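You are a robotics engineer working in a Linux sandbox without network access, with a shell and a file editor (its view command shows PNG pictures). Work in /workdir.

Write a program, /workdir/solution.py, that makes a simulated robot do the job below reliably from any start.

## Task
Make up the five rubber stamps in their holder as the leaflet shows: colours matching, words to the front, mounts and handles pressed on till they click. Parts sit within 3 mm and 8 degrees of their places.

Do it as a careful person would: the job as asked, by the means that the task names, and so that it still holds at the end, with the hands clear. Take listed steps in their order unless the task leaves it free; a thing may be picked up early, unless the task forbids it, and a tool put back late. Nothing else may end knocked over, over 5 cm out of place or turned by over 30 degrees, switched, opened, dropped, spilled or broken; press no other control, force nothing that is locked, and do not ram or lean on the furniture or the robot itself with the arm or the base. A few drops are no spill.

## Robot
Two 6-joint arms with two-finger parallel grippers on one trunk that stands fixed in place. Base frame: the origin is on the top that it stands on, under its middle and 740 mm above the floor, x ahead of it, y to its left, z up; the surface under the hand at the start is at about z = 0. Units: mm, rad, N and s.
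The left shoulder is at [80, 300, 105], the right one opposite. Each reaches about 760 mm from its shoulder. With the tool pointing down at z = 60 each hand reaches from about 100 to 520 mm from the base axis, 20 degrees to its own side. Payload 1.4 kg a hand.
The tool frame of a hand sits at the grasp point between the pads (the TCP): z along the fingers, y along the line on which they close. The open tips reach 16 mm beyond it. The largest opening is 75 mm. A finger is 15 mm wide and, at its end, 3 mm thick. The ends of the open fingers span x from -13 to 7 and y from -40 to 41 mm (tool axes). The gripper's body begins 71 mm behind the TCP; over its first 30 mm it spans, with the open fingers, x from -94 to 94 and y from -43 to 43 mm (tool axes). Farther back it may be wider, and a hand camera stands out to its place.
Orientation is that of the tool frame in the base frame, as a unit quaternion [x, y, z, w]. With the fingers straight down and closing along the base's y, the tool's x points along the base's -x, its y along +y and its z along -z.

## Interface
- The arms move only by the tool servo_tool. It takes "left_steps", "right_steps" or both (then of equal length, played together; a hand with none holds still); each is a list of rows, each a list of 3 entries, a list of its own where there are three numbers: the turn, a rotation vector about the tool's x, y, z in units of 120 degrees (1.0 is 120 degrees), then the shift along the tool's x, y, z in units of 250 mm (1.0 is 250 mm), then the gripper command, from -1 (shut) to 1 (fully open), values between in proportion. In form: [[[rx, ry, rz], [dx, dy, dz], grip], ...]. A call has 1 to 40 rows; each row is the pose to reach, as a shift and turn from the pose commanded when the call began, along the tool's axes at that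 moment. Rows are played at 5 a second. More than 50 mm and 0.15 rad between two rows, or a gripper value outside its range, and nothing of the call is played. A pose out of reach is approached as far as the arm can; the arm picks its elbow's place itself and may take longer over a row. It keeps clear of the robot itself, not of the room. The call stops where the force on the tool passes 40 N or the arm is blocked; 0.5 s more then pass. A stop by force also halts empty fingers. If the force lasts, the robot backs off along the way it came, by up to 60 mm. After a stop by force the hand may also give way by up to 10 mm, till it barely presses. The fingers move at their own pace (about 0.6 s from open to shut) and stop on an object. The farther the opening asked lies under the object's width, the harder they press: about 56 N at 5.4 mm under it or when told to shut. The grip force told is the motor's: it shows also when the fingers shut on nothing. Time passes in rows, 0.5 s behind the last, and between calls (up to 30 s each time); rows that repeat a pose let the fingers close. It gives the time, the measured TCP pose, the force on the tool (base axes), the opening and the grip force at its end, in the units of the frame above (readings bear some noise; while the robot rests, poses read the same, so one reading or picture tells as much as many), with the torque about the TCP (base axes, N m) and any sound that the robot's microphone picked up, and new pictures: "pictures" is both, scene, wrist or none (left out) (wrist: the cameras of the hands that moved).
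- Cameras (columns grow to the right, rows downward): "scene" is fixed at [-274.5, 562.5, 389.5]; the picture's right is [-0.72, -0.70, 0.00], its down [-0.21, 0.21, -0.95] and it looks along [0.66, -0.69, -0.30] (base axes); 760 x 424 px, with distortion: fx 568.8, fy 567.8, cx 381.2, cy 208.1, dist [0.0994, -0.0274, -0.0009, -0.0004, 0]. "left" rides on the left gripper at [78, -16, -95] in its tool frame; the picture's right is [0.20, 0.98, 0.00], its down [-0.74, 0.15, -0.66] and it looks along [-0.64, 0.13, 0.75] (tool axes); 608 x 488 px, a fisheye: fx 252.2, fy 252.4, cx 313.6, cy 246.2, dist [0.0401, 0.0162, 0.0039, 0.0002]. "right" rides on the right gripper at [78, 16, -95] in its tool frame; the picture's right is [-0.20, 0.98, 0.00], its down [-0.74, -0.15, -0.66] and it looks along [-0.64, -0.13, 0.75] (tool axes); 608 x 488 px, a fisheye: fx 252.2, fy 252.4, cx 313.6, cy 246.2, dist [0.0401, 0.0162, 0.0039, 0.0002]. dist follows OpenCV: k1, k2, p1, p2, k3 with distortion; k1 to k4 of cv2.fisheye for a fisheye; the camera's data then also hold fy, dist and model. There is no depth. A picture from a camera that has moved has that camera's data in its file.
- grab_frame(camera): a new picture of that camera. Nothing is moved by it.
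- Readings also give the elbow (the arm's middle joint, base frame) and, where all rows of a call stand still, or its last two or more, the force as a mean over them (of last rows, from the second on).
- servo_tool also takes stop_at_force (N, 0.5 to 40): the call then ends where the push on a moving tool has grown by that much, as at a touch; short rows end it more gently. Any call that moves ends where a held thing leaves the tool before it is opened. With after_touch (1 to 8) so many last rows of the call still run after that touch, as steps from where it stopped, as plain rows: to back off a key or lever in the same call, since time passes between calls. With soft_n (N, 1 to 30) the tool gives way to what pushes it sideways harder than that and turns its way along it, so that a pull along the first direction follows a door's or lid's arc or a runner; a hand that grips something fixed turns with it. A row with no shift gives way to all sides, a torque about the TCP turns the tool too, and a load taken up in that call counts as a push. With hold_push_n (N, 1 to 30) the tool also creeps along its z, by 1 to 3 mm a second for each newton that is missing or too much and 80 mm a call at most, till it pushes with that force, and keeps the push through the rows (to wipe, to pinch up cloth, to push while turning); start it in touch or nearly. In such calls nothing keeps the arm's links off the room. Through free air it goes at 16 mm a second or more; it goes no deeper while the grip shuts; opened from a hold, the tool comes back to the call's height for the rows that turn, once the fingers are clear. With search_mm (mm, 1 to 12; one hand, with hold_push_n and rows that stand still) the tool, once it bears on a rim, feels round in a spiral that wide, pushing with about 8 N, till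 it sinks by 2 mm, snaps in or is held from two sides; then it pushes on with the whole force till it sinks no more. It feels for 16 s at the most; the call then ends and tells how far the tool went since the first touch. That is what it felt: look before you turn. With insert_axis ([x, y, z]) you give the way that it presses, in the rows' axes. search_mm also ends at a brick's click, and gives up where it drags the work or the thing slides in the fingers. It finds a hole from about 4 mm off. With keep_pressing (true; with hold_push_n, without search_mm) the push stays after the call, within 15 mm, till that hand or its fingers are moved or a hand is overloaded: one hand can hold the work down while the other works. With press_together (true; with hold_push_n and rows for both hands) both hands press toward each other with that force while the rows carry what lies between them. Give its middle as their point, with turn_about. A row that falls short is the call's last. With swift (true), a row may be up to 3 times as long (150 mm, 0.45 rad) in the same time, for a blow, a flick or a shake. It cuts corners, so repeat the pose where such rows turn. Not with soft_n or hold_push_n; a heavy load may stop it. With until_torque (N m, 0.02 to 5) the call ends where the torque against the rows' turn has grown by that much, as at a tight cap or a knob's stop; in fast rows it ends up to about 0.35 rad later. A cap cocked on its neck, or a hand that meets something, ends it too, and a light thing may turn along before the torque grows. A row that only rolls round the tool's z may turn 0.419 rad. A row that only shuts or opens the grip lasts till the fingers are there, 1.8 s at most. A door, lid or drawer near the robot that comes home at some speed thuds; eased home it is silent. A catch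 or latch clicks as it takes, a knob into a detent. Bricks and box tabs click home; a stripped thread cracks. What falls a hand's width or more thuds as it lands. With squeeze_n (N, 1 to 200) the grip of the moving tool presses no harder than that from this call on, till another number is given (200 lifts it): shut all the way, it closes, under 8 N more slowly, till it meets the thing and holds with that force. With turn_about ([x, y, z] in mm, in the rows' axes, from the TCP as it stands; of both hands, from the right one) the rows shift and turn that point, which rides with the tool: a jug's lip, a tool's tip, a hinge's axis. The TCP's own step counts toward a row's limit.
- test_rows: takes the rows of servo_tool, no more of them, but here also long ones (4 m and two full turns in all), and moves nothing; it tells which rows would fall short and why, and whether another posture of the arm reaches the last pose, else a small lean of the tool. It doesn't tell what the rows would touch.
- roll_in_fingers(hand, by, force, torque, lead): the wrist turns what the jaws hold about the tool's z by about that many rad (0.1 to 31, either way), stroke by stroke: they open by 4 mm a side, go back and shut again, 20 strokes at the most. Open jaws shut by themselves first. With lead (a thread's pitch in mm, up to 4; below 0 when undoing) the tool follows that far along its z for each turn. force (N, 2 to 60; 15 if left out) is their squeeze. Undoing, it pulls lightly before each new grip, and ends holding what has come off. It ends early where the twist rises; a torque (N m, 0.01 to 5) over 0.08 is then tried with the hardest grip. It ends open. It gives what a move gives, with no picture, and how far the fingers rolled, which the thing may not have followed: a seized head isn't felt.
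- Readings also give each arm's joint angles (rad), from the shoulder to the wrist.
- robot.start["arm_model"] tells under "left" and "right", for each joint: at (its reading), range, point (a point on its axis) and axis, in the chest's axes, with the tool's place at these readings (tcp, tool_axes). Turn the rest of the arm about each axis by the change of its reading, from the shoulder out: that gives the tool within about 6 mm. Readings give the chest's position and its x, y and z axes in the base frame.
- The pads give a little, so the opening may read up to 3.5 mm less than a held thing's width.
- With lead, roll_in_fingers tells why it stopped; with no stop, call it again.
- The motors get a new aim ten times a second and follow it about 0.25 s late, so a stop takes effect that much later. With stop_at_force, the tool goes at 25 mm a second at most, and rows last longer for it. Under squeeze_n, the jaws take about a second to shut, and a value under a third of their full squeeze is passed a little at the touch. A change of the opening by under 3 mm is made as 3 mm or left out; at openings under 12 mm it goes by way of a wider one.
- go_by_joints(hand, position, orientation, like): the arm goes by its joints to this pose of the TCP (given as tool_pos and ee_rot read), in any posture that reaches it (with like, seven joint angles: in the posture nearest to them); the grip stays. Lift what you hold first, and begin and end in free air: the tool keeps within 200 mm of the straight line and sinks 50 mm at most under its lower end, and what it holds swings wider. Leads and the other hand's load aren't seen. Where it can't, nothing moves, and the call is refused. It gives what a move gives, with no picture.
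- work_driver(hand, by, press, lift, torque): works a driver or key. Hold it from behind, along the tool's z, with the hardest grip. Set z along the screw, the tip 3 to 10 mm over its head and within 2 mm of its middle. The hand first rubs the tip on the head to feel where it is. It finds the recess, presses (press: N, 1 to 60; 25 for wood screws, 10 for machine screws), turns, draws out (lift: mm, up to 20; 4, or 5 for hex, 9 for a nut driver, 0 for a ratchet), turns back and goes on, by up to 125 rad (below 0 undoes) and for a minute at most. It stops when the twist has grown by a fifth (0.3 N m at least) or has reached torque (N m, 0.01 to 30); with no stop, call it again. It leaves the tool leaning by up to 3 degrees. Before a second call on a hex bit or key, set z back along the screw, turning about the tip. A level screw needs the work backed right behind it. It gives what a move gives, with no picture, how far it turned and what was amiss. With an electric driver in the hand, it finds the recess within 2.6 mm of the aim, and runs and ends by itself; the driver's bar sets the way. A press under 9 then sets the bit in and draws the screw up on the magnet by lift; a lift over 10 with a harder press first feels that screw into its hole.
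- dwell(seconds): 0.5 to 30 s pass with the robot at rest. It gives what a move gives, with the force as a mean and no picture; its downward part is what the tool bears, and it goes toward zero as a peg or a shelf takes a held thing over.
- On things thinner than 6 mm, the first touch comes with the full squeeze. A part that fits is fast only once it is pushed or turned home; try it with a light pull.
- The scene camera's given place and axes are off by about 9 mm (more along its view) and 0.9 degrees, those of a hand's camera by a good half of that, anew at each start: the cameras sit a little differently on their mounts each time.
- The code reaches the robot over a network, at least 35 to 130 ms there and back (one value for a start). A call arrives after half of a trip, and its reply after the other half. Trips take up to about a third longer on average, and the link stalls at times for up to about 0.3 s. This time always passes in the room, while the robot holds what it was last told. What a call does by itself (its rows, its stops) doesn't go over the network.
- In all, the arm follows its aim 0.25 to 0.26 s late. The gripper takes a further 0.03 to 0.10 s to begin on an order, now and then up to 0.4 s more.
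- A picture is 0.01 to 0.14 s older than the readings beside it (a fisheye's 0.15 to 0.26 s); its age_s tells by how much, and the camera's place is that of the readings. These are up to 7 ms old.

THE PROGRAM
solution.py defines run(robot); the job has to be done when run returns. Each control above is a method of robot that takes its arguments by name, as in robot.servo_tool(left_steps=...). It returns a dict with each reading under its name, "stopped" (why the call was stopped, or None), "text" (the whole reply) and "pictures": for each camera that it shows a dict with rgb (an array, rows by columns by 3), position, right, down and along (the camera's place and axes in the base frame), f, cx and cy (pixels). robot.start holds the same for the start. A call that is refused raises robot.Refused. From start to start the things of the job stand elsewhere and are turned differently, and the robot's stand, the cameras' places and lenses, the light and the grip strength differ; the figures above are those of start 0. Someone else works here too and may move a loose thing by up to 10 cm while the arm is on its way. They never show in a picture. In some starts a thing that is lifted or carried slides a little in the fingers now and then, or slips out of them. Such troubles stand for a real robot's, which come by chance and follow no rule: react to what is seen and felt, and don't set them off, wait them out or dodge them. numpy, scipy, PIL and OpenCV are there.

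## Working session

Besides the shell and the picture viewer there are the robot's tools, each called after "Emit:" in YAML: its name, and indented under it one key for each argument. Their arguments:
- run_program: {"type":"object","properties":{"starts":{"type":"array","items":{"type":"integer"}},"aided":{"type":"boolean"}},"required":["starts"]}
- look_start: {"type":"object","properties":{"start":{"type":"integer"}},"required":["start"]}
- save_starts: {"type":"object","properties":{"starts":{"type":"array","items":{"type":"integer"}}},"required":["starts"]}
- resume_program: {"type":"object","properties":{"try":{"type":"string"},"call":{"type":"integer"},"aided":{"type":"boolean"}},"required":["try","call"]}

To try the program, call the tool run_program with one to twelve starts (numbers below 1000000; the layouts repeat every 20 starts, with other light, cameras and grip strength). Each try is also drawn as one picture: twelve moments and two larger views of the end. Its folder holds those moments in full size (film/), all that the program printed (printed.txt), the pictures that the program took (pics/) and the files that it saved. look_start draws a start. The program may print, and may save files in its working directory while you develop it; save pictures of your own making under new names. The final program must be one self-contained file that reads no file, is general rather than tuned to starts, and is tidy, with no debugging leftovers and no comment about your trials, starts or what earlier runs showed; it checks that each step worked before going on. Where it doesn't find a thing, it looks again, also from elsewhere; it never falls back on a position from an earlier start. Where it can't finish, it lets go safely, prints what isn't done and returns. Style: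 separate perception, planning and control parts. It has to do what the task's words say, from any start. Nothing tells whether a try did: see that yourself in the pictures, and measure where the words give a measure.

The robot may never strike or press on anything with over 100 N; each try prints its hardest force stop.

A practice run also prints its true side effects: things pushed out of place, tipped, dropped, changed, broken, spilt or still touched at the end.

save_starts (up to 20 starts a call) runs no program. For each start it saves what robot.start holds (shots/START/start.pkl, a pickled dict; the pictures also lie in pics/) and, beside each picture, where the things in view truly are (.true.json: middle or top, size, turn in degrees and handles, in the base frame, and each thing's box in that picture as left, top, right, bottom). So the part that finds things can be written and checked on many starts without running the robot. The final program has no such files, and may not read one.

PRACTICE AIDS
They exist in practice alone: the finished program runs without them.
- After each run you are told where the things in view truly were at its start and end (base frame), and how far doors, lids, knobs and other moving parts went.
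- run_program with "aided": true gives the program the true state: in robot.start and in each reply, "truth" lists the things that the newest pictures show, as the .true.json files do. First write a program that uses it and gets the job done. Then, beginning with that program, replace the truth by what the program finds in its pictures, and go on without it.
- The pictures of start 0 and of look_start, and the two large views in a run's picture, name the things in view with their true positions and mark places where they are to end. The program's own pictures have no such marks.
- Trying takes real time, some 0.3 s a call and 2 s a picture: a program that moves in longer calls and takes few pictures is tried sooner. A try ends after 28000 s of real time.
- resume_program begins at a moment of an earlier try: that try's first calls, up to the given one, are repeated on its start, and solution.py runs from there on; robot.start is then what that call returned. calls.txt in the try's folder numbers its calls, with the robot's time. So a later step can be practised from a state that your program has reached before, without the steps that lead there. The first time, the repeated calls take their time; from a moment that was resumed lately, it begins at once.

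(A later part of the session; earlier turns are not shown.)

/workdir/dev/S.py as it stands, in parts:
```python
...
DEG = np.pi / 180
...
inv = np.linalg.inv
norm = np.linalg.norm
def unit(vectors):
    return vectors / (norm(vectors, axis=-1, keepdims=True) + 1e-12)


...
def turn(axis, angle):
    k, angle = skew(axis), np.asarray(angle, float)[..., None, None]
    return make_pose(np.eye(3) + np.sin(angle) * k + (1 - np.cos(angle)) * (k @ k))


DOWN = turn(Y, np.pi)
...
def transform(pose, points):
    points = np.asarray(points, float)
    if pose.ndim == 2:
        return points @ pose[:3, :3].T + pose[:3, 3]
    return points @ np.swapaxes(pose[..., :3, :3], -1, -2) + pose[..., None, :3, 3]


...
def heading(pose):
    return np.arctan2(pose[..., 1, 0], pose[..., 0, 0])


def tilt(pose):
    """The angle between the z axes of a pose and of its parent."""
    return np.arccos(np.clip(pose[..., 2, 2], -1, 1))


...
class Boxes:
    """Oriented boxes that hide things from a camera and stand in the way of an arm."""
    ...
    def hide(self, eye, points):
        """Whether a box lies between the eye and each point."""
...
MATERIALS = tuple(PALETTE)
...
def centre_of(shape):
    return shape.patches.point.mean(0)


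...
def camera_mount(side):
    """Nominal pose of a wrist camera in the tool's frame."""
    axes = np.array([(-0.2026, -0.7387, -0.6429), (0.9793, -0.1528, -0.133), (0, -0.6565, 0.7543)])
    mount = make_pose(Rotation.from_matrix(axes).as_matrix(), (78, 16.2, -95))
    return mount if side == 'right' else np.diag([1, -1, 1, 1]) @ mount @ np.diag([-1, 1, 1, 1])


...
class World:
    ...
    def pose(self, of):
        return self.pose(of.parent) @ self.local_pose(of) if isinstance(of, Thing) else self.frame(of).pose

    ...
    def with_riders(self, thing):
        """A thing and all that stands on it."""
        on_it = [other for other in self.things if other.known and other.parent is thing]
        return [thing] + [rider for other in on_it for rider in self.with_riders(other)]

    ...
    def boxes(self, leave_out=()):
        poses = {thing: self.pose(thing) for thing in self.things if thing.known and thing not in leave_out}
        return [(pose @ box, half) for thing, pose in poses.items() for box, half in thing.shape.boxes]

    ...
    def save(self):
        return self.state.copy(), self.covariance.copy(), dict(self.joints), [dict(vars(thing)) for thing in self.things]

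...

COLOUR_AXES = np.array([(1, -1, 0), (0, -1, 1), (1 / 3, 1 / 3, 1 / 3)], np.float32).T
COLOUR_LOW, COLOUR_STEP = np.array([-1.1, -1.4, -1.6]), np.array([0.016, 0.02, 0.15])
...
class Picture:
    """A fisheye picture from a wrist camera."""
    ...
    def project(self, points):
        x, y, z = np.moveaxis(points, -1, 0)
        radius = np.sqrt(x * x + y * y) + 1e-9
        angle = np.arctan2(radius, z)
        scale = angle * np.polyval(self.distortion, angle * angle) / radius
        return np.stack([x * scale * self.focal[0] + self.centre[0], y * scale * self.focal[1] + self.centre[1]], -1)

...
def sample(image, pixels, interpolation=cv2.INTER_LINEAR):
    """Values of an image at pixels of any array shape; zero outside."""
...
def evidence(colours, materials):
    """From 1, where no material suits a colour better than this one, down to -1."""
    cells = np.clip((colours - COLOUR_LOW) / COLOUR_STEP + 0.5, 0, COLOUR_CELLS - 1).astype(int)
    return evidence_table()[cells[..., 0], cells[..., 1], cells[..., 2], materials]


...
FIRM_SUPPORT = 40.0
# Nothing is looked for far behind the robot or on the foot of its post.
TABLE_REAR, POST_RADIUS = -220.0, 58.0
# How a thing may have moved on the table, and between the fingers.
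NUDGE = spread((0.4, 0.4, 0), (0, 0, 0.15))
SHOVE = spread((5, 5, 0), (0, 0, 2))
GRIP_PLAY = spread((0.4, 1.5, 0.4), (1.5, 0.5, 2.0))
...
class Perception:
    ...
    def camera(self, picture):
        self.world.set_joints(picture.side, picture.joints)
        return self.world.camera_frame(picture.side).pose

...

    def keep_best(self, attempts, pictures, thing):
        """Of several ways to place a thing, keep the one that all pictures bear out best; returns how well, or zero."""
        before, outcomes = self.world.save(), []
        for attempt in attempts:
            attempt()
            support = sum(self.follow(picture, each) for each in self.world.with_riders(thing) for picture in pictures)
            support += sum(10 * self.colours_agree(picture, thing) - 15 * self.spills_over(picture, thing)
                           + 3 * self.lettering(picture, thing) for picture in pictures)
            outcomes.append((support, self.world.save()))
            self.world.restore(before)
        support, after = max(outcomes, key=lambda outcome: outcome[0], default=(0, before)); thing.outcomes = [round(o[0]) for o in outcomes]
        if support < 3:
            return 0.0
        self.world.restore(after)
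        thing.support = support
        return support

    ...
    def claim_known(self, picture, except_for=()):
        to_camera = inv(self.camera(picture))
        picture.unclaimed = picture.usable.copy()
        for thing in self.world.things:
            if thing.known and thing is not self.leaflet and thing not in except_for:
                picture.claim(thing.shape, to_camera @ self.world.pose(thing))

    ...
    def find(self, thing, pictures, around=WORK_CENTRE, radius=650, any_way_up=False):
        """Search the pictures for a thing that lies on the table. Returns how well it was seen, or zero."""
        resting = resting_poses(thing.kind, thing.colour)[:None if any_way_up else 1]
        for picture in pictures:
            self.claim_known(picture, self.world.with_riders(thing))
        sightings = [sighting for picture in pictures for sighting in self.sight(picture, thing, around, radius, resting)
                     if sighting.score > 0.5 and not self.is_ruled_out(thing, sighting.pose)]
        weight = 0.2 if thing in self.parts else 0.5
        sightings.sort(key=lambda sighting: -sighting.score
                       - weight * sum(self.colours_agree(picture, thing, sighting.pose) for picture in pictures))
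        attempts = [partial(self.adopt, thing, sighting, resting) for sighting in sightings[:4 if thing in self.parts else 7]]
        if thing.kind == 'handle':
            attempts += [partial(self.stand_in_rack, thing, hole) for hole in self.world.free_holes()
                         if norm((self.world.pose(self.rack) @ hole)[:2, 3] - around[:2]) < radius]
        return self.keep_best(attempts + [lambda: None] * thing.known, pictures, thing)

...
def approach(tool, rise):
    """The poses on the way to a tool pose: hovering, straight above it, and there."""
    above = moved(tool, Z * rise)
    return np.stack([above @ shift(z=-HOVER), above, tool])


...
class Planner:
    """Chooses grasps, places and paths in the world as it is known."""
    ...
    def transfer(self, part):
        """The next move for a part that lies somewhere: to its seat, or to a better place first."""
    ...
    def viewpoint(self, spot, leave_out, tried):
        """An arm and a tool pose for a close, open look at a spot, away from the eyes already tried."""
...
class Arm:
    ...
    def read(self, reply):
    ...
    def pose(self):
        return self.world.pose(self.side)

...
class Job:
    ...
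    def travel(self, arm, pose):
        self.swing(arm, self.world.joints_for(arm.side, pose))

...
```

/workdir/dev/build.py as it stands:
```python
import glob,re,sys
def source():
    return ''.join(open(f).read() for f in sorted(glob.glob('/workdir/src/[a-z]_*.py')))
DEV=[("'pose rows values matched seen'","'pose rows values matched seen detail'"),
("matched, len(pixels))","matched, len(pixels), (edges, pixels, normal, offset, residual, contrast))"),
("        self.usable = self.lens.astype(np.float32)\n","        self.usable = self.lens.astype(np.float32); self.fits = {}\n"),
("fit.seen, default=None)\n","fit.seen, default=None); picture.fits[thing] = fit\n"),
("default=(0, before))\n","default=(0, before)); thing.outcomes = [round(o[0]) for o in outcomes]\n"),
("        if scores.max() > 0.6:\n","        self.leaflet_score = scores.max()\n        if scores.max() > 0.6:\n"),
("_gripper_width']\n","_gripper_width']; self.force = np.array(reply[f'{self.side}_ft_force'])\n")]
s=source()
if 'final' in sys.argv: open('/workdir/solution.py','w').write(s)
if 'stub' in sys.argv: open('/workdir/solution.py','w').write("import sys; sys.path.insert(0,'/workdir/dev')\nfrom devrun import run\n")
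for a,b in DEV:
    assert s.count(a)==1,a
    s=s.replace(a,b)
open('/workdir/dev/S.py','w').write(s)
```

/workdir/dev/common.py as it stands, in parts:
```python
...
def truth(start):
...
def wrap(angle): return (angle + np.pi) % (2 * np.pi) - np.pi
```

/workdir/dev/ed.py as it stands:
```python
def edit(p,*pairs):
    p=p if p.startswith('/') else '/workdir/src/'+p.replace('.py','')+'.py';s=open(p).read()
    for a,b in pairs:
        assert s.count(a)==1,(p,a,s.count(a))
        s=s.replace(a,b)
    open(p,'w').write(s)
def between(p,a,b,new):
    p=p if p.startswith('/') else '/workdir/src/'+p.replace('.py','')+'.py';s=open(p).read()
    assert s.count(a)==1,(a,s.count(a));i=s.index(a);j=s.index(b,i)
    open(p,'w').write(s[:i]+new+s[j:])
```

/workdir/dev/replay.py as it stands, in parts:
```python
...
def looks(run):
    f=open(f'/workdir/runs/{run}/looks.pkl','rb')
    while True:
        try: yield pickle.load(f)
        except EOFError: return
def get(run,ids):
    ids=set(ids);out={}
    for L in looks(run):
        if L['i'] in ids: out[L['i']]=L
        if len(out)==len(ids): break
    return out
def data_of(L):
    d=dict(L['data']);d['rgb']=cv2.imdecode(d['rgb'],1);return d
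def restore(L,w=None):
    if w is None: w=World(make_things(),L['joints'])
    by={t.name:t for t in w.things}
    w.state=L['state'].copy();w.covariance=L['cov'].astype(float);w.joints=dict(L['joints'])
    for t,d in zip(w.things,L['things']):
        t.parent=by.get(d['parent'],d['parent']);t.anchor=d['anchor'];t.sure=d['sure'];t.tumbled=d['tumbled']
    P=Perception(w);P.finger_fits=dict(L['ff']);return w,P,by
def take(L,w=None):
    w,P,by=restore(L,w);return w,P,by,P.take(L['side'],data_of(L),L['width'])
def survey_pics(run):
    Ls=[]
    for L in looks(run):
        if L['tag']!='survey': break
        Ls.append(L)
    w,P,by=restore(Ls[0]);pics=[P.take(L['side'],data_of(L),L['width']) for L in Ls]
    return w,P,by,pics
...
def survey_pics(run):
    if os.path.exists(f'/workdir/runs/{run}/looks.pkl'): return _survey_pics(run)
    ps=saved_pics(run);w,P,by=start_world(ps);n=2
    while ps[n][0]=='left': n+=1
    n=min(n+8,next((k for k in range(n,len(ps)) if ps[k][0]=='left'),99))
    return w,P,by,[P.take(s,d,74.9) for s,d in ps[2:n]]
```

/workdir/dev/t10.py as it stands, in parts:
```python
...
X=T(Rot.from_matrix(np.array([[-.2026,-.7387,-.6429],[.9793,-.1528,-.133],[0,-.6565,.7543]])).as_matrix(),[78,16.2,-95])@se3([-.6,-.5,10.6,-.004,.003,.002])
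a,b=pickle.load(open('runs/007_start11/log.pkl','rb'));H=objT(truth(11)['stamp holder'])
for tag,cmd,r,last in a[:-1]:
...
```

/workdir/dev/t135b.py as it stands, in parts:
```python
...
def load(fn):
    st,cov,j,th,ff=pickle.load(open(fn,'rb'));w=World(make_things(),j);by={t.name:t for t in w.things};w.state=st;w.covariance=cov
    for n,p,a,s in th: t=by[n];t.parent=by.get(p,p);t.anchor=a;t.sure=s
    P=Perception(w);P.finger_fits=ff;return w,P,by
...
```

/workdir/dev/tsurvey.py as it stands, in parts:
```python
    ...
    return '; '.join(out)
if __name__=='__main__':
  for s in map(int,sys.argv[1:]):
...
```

View /workdir/pics/m.png

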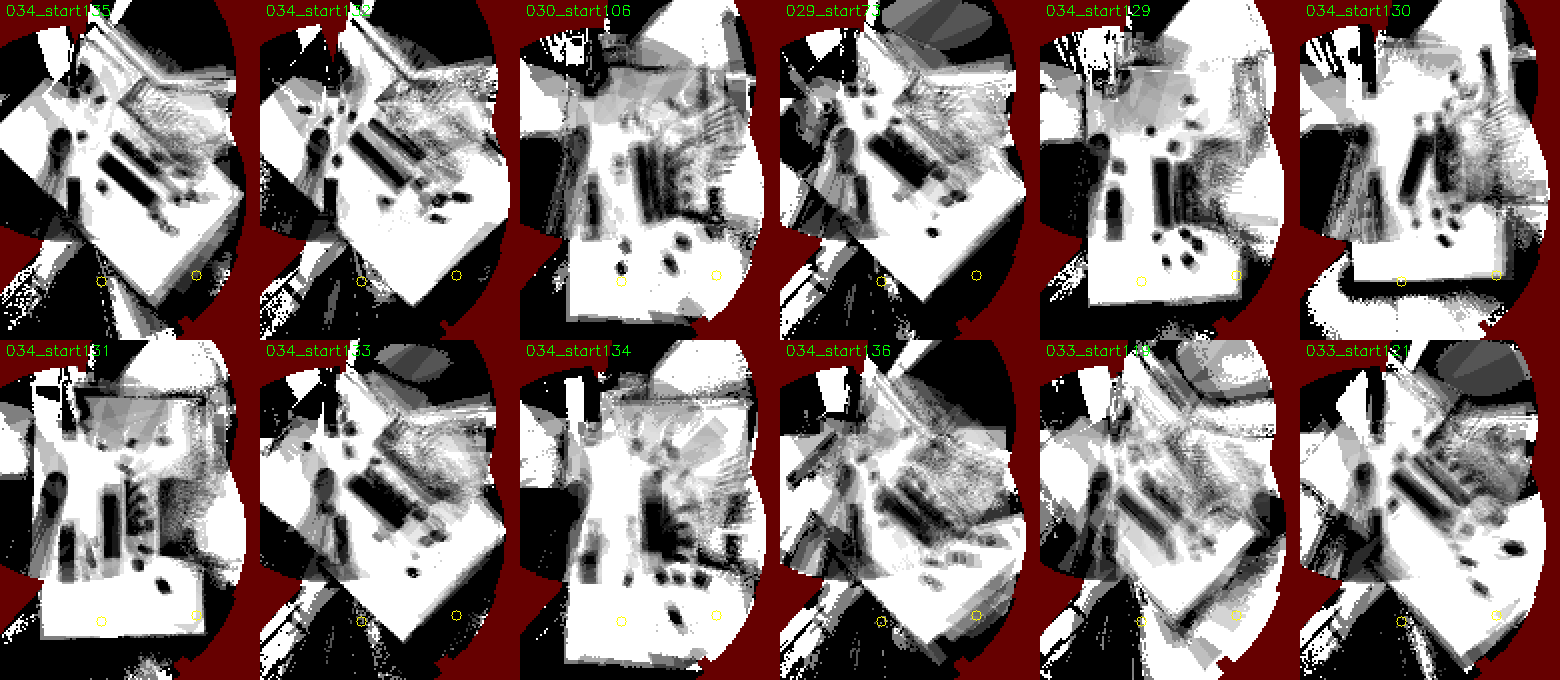

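```bash
cd /workdir/dev && sed -n 1,40p tsurvey.py | cut -c1-160 | head -24; cat > tround.py <<'E'
from replay import *
RING=(turn(Z,np.arange(0,360,15)*DEG)[:,None,:3,0]*np.c_[[40,60,80]]).reshape(-1,3)
def share(P,pics,spot):
    a=b=0
    for p in pics:
        cam=P.camera(p);px=p.project(transform(inv(cam),spot*np.array([1,1,0])+RING));u=sample(p.unclaimed,px)
        a+=(u*(evidence(sample(p.colour,px),0)>0)).sum();b+=u.sum()
    return (a+3)/(b+6)
if __name__=='__main__':
  runs=sorted({os.path.basename(os.path.dirname(f)) for f in glob.glob('/workdir/runs/0[23]*/calls.txt') if int(f.split('/')[3][:3])>=26 and int(f.split('/')[3][:3])!=28})
  for run in runs:
    s=int(run.split('start')[1])%20
    try: w,P,by,pics=survey_pics(run)
    except Exception as e: print(run,'ERR',e);continue
    T={}
    for f in glob.glob(f'/workdir/shots/{s}/pics/*.true.json')+glob.glob(f'/workdir/shots/{s}/*.true.json'):
        d=json.load(open(f))
        for t in (d if isinstance(d,list) else d.get('things',d.values())): T[t['name']]=np.array(t.get('middle',t.get('top')))
    v={n:share(P,pics,p) for n,p in T.items() if p[2]<15 and 'block' not in n}
    low=sorted((round(x,2),n.replace(' stamp','')) for n,x in v.items() if 'holder' not in n)[:2]
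    print(run[:3],run[9:],'H %.2f'%v.get('stamp holder',-1),low,*(['ph %.2f %.2f'%(share(P,pics,np.array([207,-710,0])),share(P,pics,np.array([680,-680,0])))] if s in (12,15) else []),flush=True)
E
OMP_NUM_THREADS=1 python tround.py 2>&1 | sed -e "s/np.float32//g; s/np.float64//g; s/[(),']//g" | awk '{printf "%s | ", $0; if (NR%2==0) print ""}'
```

```text
from common import *
def report(P,s,verbose=False):
    w=P.world;tr=truth(s);out=[]
    for t in w.things:
        if t.kind=='leaflet': out.append('leaflet %.2f %s %.0f'%(P.leaflet_score,transform(w.pose(t),[0,96.5,0])[:2].round(),heading(w.pose(t))/DEG) if t.known 
        if not t.known: out.append(t.name+' MISSING %s'%getattr(t,'outcomes',''));continue
        M=w.pose(t)
        if t.name in tr: d=norm(M[:2,3]-tr[t.name][:2,3]);a=wrap(heading(M)-heading(tr[t.name]))/DEG
        elif t.kind=='handle' and tr.get('lying',[0])[0]==t.colour: d=norm(transform(M,[0,0,29])[:2]-tr['lying'][1][:2]);a=0
        else: continue
        if t.kind=='handle':a=0
        if t.kind=='rack':a=wrap(2*a*DEG)/2/DEG
        if d>5 or abs(a)>5 or verbose: out.append('%s %s d%.0f a%.0f'%(t.name,getattr(t,'outcomes',''),d,a))
    return '; '.join(out)
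if __name__=='__main__':
  for s in map(int,sys.argv[1:]):
    t0=time.time();L=pickle.load(open(f'/workdir/runs/009_start{s}/log.pkl','rb'));P=Perception(new_world(s))
    pics=[P.take(h,p,r[h+'_gripper_width']) for h,r,p in L];P.survey(pics)
    print(s,'%.0fs'%(time.time()-t0),P.finger_fits,report(P,s,len(sys.argv)<3))
Traceback most recent call last: |   File "/workdir/dev/tround.py" line 19 in <module> | 
    v={n:sharePpicsp for np in T.items if p[2]<15 and block not in n} |                                                  ~^^^ | 
IndexError: too many indices for array: array is 0-dimensional but 1 were indexed | 
```

```bash
cd /workdir/dev && python - <<'E'
s=open('tround.py').read()
a=s.index("    T={}");b=s.index("    low=")
s=s[:a]+"    T={n:(p[:3,3] if n!='lying' else p[1][:3]) for n,p in truth(s).items() if n=='lying' or ('handle' not in n and n not in('rack','leaflet'))}\n    v={n:share(P,pics,np.r_[p[:2],0]) for n,p in T.items()}\n"+s[b:].replace("'stamp holder'","'holder'")
open('tround.py','w').write(s)
E
OMP_NUM_THREADS=1 python tround.py 2>&1 | sed -e "s/np.float32//g; s/np.float64//g; s/[(),']//g" | awk '{printf "%s | ", $0; if (NR%2==0) print ""}'
```

```text
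026 63 H 0.36 [0.68 white mount 0.7 blue mount] | 026 65 H 0.36 [0.43 yellow mount 0.5 blue die] | 
026 66 H 0.29 [0.7 yellow mount 0.74 blue die] | 026 67 H 0.36 [0.46 yellow mount 0.51 lying] | 
026 68 H 0.40 [0.43 blue mount 0.51 yellow mount] | 026 70 H 0.41 [0.65 red die 0.72 yellow mount] | 
026 71 H 0.27 [0.49 red die 0.53 blue mount] | 026 72 H 0.41 [0.66 yellow mount 0.69 blue mount] ph 0.08 0.13 | 
027 75 H 0.35 [0.41 red die 0.6 red mount] ph 0.05 0.17 | 027 78 H 0.32 [0.36 yellow mount 0.45 blue mount] | 
027 83 H 0.38 [0.64 red die 0.67 white mount] | 027 84 H 0.38 [0.46 blue mount 0.7 red mount] | 
027 86 H 0.33 [0.62 yellow mount 0.75 red mount] | 027 87 H 0.39 [0.65 green mount 0.68 blue mount] | 
027 89 H 0.36 [0.45 yellow mount 0.51 blue mount] | 027 93 H 0.39 [0.46 yellow die 0.53 blue mount] | 
029 107 H 0.38 [0.65 yellow die 0.67 green mount] | 029 73 H 0.39 [0.46 yellow die 0.53 blue mount] | 
029 80 H 0.34 [0.59 yellow mount 0.61 blue mount] | 029 94 H 0.38 [0.15 green die 0.33 blue mount] | 
029 95 H 0.36 [0.38 red die 0.54 white die] ph 0.06 0.16 | 029 96 H 0.38 [0.52 red die 0.52 yellow mount] | 
029 97 H 0.40 [0.27 red mount 0.46 blue mount] | 029 99 H 0.44 [0.56 lying 0.6 blue mount] | 
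030 101 H 0.47 [0.46 green die 0.65 white mount] | 030 102 H 0.40 [0.57 yellow mount 0.62 red mount] | 
030 103 H 0.36 [0.34 red die 0.56 green die] | 030 104 H 0.38 [0.49 blue mount 0.73 red mount] | 
030 105 H 0.41 [0.48 blue die 0.71 green die] | 030 106 H 0.31 [0.56 yellow mount 0.7 blue die] | 
030 108 H 0.39 [0.37 blue mount 0.56 yellow mount] | 030 109 H 0.34 [0.42 yellow mount 0.49 blue mount] | 
031 106 H 0.31 [0.57 yellow mount 0.68 blue die] | 032 110 H 0.42 [0.47 yellow mount 0.52 blue mount] | 
032 111 H 0.29 [0.45 red die 0.57 blue mount] | 032 112 H 0.41 [0.67 yellow mount 0.7 blue mount] ph 0.07 0.12 | 
032 113 H 0.38 [0.46 yellow die 0.53 blue mount] | 032 118 H 0.33 [0.38 yellow mount 0.51 blue mount] | 
032 124 H 0.34 [0.44 blue mount 0.49 yellow die] | 032 126 H 0.31 [0.69 yellow mount 0.76 white die] | 
032 128 H 0.39 [0.44 blue mount 0.54 yellow mount] | 033 114 H 0.38 [0.16 green die 0.33 blue mount] | 
033 115 H 0.34 [0.36 red die 0.55 red mount] ph 0.05 0.14 | 033 116 H 0.39 [0.58 red die 0.58 yellow mount] | 
033 117 H 0.42 [0.29 red mount 0.5 blue mount] | 033 119 H 0.46 [0.5 lying 0.57 blue mount] | 
033 120 H 0.36 [0.56 blue mount 0.56 yellow mount] | 033 121 H 0.48 [0.42 green die 0.63 white mount] | 
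033 122 H 0.41 [0.58 yellow mount 0.63 white die] | 034 129 H 0.36 [0.45 yellow mount 0.51 blue mount] | 
034 130 H 0.39 [0.54 red die 0.6 yellow mount] | 034 131 H 0.31 [0.45 red die 0.62 blue mount] | 
034 132 H 0.40 [0.57 red mount 0.61 yellow mount] ph 0.09 0.11 | 034 133 H 0.38 [0.46 yellow die 0.53 blue mount] | 
034 134 H 0.35 [0.16 green die 0.36 blue mount] | 034 135 H 0.36 [0.42 red die 0.52 white die] ph 0.06 0.12 | 
034 136 H 0.39 [0.49 yellow mount 0.54 red die] | 
```

```bash
cd /workdir/dev && python - <<'E'
from ed import edit
edit('f_perception',
("""TABLE_REAR, POST_RADIUS = -220.0, 58.0
""","""TABLE_REAR, POST_RADIUS = -220.0, 58.0
# Where bare table is expected round a thing that lies on it.
SURROUNDINGS = (turn(Z, np.arange(0, 360, 15) * DEG)[:, None, :3, 0] * np.c_[[40, 60, 80]]).reshape(-1, 3)
"""),
("""    def keep_best(self, attempts, pictures, thing):
""","""    def off_table(self, pictures, thing, pose=None):
        \"\"\"From 0, where the pictures show bare table round a thing, to 1, where they show none, as beyond its edge.\"\"\"
        middle = transform(self.world.pose(thing) if pose is None else pose, centre_of(thing.shape))
        spots, others = middle * (1, 1, 0) + SURROUNDINGS, Boxes(self.world.boxes([thing]))
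        bare, seen = 3, 6
        for picture in pictures:
            camera = self.camera(picture)
            pixels = picture.project(transform(inv(camera), spots))
            in_sight = sample(picture.unclaimed, pixels) * ~others.hide(camera[:3, 3], spots)
            bare += in_sight @ (evidence(sample(picture.colour, pixels), MATERIALS.index('table')) > 0)
            seen += in_sight.sum()
        return float(np.clip((0.28 - bare / seen) / 0.16, 0, 1))

    def keep_best(self, attempts, pictures, thing):
"""),
("""            outcomes.append((support, self.world.save()))
            self.world.restore(before)
        support, after""","""            outcomes.append((support - FIRM_SUPPORT * self.off_table(pictures, thing), self.world.save()))
            self.world.restore(before)
        support, after"""),
("""        sightings.sort(key=lambda sighting: -sighting.score
""","""        sightings.sort(key=lambda sighting: 3 * self.off_table(pictures, thing, sighting.pose) - sighting.score
"""))
E
cd .. && python dev/build.py stub && cd dev && grep -n "keep_best" ../src/*.py | cut -c1-170; cat > tround2.py <<'E'
from replay import *
# close looks: share of table round the looked-at part (pose as known after the confirm = at the next look)
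vals=[]
for run in sorted(os.path.basename(os.path.dirname(f)) for f in glob.glob('/workdir/runs/0[23]*/looks.pkl')):
    if int(run[:3])<27: continue
    prev=None
    for L in looks(run):
        if prev is not None and L['tag']=='pick' and prev['part']==L['part']:
            w,P,by=restore(L);t=by[L['part']]
            if t.known and t.sure:
                pic=P.take(prev['side'],data_of(prev),prev['width']);P.claim_known(pic,[t]);v=P.off_table([pic],t)
                vals.append(v)
                if v>0: print(run,prev['i'],prev['tag'],t.name,round(v,2),np.round(w.middle(t)),flush=True)
        prev=L if 'look_closely' in L['tag'] or L['tag']=='pick' else None
print(len(vals))
E
OMP_NUM_THREADS=1 python tround2.py
```

```text
../src/f_perception.py:260:    def keep_best(self, attempts, pictures, thing):
../src/f_perception.py:388:        return self.keep_best(attempts + [lambda: None] * thing.known, pictures, thing)
../src/f_perception.py:448:        return self.keep_best([partial(attempt, pose) for pose in poses], pictures, part)
../src/f_perception.py:518:        self.rack.sure = self.keep_best([partial(self.fill_rack, pose, pictures) for pose in poses], pictures, self.rack) > 0
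../src/f_perception.py:525:            self.keep_best(attempts, by_side['left'], self.holder)
407
```

```bash
cd /workdir/dev && python - <<'E'
from ed import edit
edit('f_perception',("Boxes(self.world.boxes([thing]))\n        bare, seen","Boxes(self.world.boxes())\n        bare, seen"),
("spots, others = middle","spots, things = middle"),("~others.hide(","~things.hide("))
edit('g_planning',
("""            swing, lean, distance = map(np.ravel, np.meshgrid((0, -35, 35, -70, 70), (0, 14, 28, 40), (175, 215, 270, 340)))
            turns = turn(Z, bearing + swing * DEG) @ turn(Y, -lean * DEG) @ DOWN
            eyes = spot - distance[:, None] * (turns[:, :3, :3] @ unit(np.array([-0.36, 0, 0.93])))
""","""            # The spot is seen next to the fingertips or, if it lies close to the arm's base, well short of them.
            swing, lean, distance, short = map(np.ravel, np.meshgrid((0, -35, 35, -70, 70), (0, 14, 28, 40),
                                                                     (175, 215, 270, 340), (0, 26)))
            turns = turn(Z, bearing + swing * DEG) @ turn(Y, -lean * DEG) @ DOWN
            eyes = spot - distance[:, None] * (turns @ turn(Y, (short - 21) * DEG))[:, :3, 2]
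"""),
("+ 0.3 * abs(swing[i]) + 20 * (side == 'left') + 300 * hidden","+ 0.3 * abs(swing[i]) + 3 * short[i] + 20 * (side == 'left') + 300 * hidden"))
E
cd .. && python dev/build.py stub && cd dev && cat > t135c.py <<'E'
from t135b import *
w,P,by=load('/tmp/w135.pkl');pl=Planner(w)
for x in P.parts: x.sure=x.sure or x.kind=='handle'
for name,spot in [(t.name,w.middle(t)) for t in P.parts[:10]]+[('x',np.array(p,float)) for p in ((-85,164,5),(14,-161,5),(140,-250,5),(150,330,5),(87,-105,5))]:
    tried=[];out=[]
    for k in range(3):
        side,tool=pl.viewpoint(spot,[by[name]] if name in by else [],tried);eye=(tool@camera_mount(side));tried.append(eye[:3,3])
        px=Picture.project(type('P',(),dict(focal=np.array([252,252]),centre=np.array([313,246]),distortion=np.r_[0,0,0,.04,1])),transform(inv(eye),spot))
        out.append('%s d%.0f l%.0f px%s'%(side[0],norm(eye[:3,3]-spot),tilt(tool@DOWN)/DEG,np.round(px).astype(int).tolist()))
    print(name,np.round(spot[:2]),' | '.join(out))
E
OMP_NUM_THREADS=1 python t135c.py
```

```text
blue die [191. 196.] l d175 l0 px[294, 156] | r d175 l40 px[332, 156] | l d175 l28 px[294, 156]
red die [478. -85.] r d175 l14 px[332, 156] | r d175 l28 px[332, 156] | l d215 l28 px[294, 156]
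green die [101.  22.] r d175 l0 px[332, 156] | l d175 l0 px[294, 156] | r d175 l40 px[332, 156]
yellow die [ 207. -239.] r d175 l0 px[332, 156] | l d175 l28 px[294, 156] | r d175 l28 px[332, 156]
white die [129. 243.] l d175 l0 px[318, 39] | r d215 l40 px[332, 156] | r d270 l28 px[332, 156]
blue mount [ 621. -165.] r d175 l40 px[332, 156] | r d215 l40 px[332, 156] | r d215 l40 px[332, 156]
red mount [ 690. -273.] r d175 l40 px[332, 156] | r d215 l40 px[332, 156] | r d270 l40 px[332, 156]
green mount [ 474. -379.] r d175 l0 px[332, 156] | r d175 l14 px[332, 156] | r d175 l40 px[332, 156]
yellow mount [ 588. -295.] r d175 l28 px[332, 156] | r d175 l40 px[332, 156] | r d215 l40 px[332, 156]
white mount [ 535. -435.] r d175 l28 px[332, 156] | r d175 l28 px[332, 156] | r d175 l40 px[332, 156]
x [-85. 164.] l d175 l0 px[294, 156] | l d175 l14 px[294, 156] | r d175 l40 px[332, 156]
x [  14. -161.] r d175 l0 px[332, 156] | r d215 l0 px[332, 156] | l d175 l28 px[294, 156]
x [ 140. -250.] r d175 l0 px[308, 39] | l d175 l40 px[294, 156] | l d215 l28 px[294, 156]
x [150. 330.] l d175 l14 px[318, 39] | l d175 l40 px[318, 39] | r d340 l40 px[332, 156]
x [  87. -105.] r d175 l0 px[332, 156] | l d175 l14 px[294, 156] | r d175 l28 px[332, 156]
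```

```bash
cd /workdir/dev && python - <<'E'
from ed import edit
edit('g_planning',("(175, 215, 270, 340), (0, 26)))","(175, 215, 270, 340), (0, 21)))"))
edit('i_job',
("""        self.done, self.clicked, self.presses = set(), set(), Counter()
""","""        self.done, self.clicked, self.presses = set(), set(), Counter()
        self.eyes = defaultdict(partial(deque, maxlen=4))
"""),
("""        \"\"\"Whether a thing is made out from near by, from one side or another.\"\"\"
        tried, pictures = [], []
""","""        \"\"\"Whether a thing is made out from near by, from some side that it has not just been seen from in vain.\"\"\"
        pictures = []
"""),
("self.world.with_riders(thing), tried))","self.world.with_riders(thing), self.eyes[thing]))"),
("""            arm = self.arms[transfer.side]
            self.travel(arm, approach(planned_for""","""            self.eyes[part].clear()
            arm = self.arms[transfer.side]
            self.travel(arm, approach(planned_for"""))
edit('a_geometry',("from collections import Counter, deque, namedtuple","from collections import Counter, defaultdict, deque, namedtuple"))
E
cd .. && python dev/build.py stub && cd dev && OMP_NUM_THREADS=1 python t135c.py | grep "white die\|^x"; cat > thold.py <<'E'
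from replay import *
runs=sys.argv[1:] or sorted({os.path.basename(os.path.dirname(f)) for f in glob.glob('/workdir/runs/0[23]*/calls.txt') if int(f.split('/')[3][:3])>=29},reverse=True)
for run in runs:
    s=int(run.split('start')[1])%20;w,P,by,pics=survey_pics(run);H=P.holder
    sup=P.find(H,[p for p in pics if p.side=='right'])
    T=truth(s)['holder'];print(run[9:],'%.0f'%sup,'d%.0f a%.0f'%(norm(w.pose(H)[:2,3]-T[:2,3]),wrap(heading(w.pose(H))-heading(T))/DEG) if H.known else 'MISSING',end=' | ',flush=True)
E
OMP_NUM_THREADS=1 timeout 570 python thold.py
```

```text
white die [129. 243.] l d175 l0 px[313, 62] | r d215 l40 px[332, 156] | r d270 l28 px[332, 156]
x [-85. 164.] l d175 l0 px[294, 156] | l d175 l14 px[294, 156] | r d175 l40 px[332, 156]
x [  14. -161.] r d175 l0 px[332, 156] | r d215 l0 px[332, 156] | l d175 l28 px[294, 156]
x [ 140. -250.] r d175 l0 px[313, 62] | l d175 l40 px[294, 156] | l d215 l28 px[294, 156]
x [150. 330.] l d175 l0 px[313, 62] | l d215 l28 px[313, 62] | r d340 l40 px[332, 156]
x [  87. -105.] r d175 l0 px[332, 156] | l d175 l14 px[294, 156] | r d175 l28 px[332, 156]
136 328 d1 a-1 | 135 355 d2 a-0 | 134 400 d19 a1 | 133 327 d1 a-1 | 132 295 d2 a0 | 131 344 d1 a-1 | 130 272 d1 a-0 | 129 394 d2 a0 | 122 415 d1 a-0 | 121 374 d2 a0 | 120 333 d1 a-0 | 119 251 d3 a-1 | 117 417 d1 a-0 | 116 408 d1 a-1 | 115 380 d1 a-0 | 114 414 d19 a1 | 128 323 d1 a0 | 126 435 d1 a0 | 124 347 d3 a1 | 118 391 d2 a-0 | 113 280 d1 a-1 | 112 332 d1 a-0 | 111 306 d2 a-1 | 110 328 d2 a-0 | 106 511 d1 a0 | 109 402 d1 a0 | 108 387 d2 a0 | 106 504 d1 a0 | 105 398 d1 a-1 | 104 471 d3 a0 | 103 315 d4 a-0 | 102 380 d1 a-0 | 101 343 d2 a0 | 99 260 d2 a-0 | 97 448 d2 a-0 | 96 435 d1 a-1 | 95 429 d7 a-1 | 94 436 d20 a1 | 80 274 d1 a-0 | 73 312 d0 a-1 | 107 340 d1 a-0 |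 
```

```bash
cd /workdir; ls; ls src dev | head -150; wc -l src/*; grep -n "def survey" -A45 src/f_perception.py
```

```text
dev
lay.py
lay.txt
pics
plotlay.py
runs
shots
solution.py
src
src_v1
start0
dev:
S.py
__pycache__
am.py
base.py
boot.py
boot20.pkl
boot21.pkl
boot25.pkl
boot27.pkl
boot29.pkl
boot32.pkl
boot33.pkl
boot35.pkl
boot36.pkl
boot37.pkl
boot38.pkl
boot39.pkl
brief.py
build.py
cam.py
common.py
crop.py
devrun.py
ed.py
exp1.py
exp2.py
exp3.py
exp4.py
exp5.py
exp6.py
exp7.py
fing.pkl
fit0.pkl
fit11.pkl
fit8.pkl
fitb0.pkl
fitb11.pkl
fitb8.pkl
inject.json
lf.py
lf2.py
lspics.py
mat.pkl
mat.py
mat2.py
mont.py
prof.py
replay.py
self.pkl
sheet.py
solution_v025.py
solution_v030.py
solution_v034.py
src_033
states.pkl
stub_keep.py
sv.py
sv2.py
t1.py
t10.py
t11.py
t12.py
t13.py
t132.py
t135.py
t135b.py
t135c.py
t14.py
t15.py
t16.py
t17.py
t18.py
t19.py
t2.py
t20.py
t21.py
t22.py
t23.py
t24.py
t25.py
t26.py
t27.py
t28.py
t29.py
t3.py
t30.py
t31.py
t32.py
t4.py
t40.py
t41.py
t42.py
t43.py
t44.py
t45.py
t46.py
t47.py
t48.py
t49.py
t5.py
t50.py
t51.py
t52.py
t53.py
t54.py
t55.py
t56.py
t57.py
t58.py
t59.py
t6.py
t60.py
t61.py
t62.py
t63.py
t64.py
t65.py
t66.py
t67.py
t68.py
t69.py
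t7.py
t70.py
t71.py
t72.py
t73.py
t74.py
t75.py
t76.py
t77.py
t78.py
t79.py
t8.py
t80.py
t81.py
t82.py
t83.py
t84.py
t85.py
t86.py
t87.py
t88.py
t9.py
thold.py
tmap.py
tplan.py
tround.py
tround2.py
tside.py
   133 src/a_geometry.py
   290 src/b_shapes.py
    84 src/c_kinematics.py
   219 src/d_world.py
   266 src/e_vision.py
   591 src/f_perception.py
   480 src/g_planning.py
   162 src/h_control.py
   420 src/i_job.py
  2645 total
520:    def survey(self, pictures):
521-        """Find whatever is not yet known in pictures from all over the table."""
522-        by_side = {side: [picture for picture in pictures if picture.side == side] for side in SIDES}
523-        if not self.holder.known and self.find(self.holder, by_side['right']):
524-            attempts = [partial(self.follow, picture, self.holder) for picture in by_side['left']]
525-            self.keep_best(attempts, by_side['left'], self.holder)
526-            self.holder.sure = True
527-        if not self.holder.known:
528-            return
529-        if not self.leaflet.known:
530-            self.find_leaflet(by_side['right'])
531-        for picture in pictures:
532-            picture.relate_to_table(self.camera(picture), Boxes(self.world.boxes()))
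533-        if not self.rack.sure:
534-            self.find_rack(by_side['right'])
535-        for picture in pictures:
536-            self.follow_all(picture)
537-        sought = [part for part in self.parts if not part.known]
538-        self.find_clearest_first([part for part in sought if part.kind == 'mount'], pictures)
539-        for colour in COLOURS:
540-            self.find_alike([part for part in sought if part.colour == colour and part.kind != 'mount'], pictures)
541-        for part in sought:
542-            if part.support < FIRM_SUPPORT and part.colour != 'white':
543-                self.find_washed_out(part, pictures)
544-
545-    def find_clearest_first(self, parts, pictures):
546-        """Find parts that differ in little but their labels; the one that a place suits best gets it."""
547-        before, supports = self.world.save(), {}
548-        for part in parts:
549-            supports[part] = self.find(part, pictures, any_way_up=part.tumbled)
550-            self.world.restore(before)
551-        for part in sorted(parts, key=supports.get, reverse=True):
552-            self.find(part, pictures, any_way_up=part.tumbled)
553-
554-    def find_alike(self, parts, pictures):
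555-        """Find parts of one colour, which may be taken for each other, in the order that suits the pictures best."""
556-        before, outcomes = self.world.save(), []
557-        for order in permutations(parts):
558-            self.world.restore(before)
559-            outcomes.append((sum(self.find(part, pictures, any_way_up=part.tumbled) for part in order), self.world.save()))
560-        self.world.restore(max(outcomes, key=lambda outcome: outcome[0])[1])
561-
562-    def find_washed_out(self, part, pictures):
563-        """A part that mirrors a window or a lamp looks white; take it to be such a thing if that is seen better."""
564-        before, shape, support = self.world.save(), part.shape, part.support
565-        self.world.forget(part)
```

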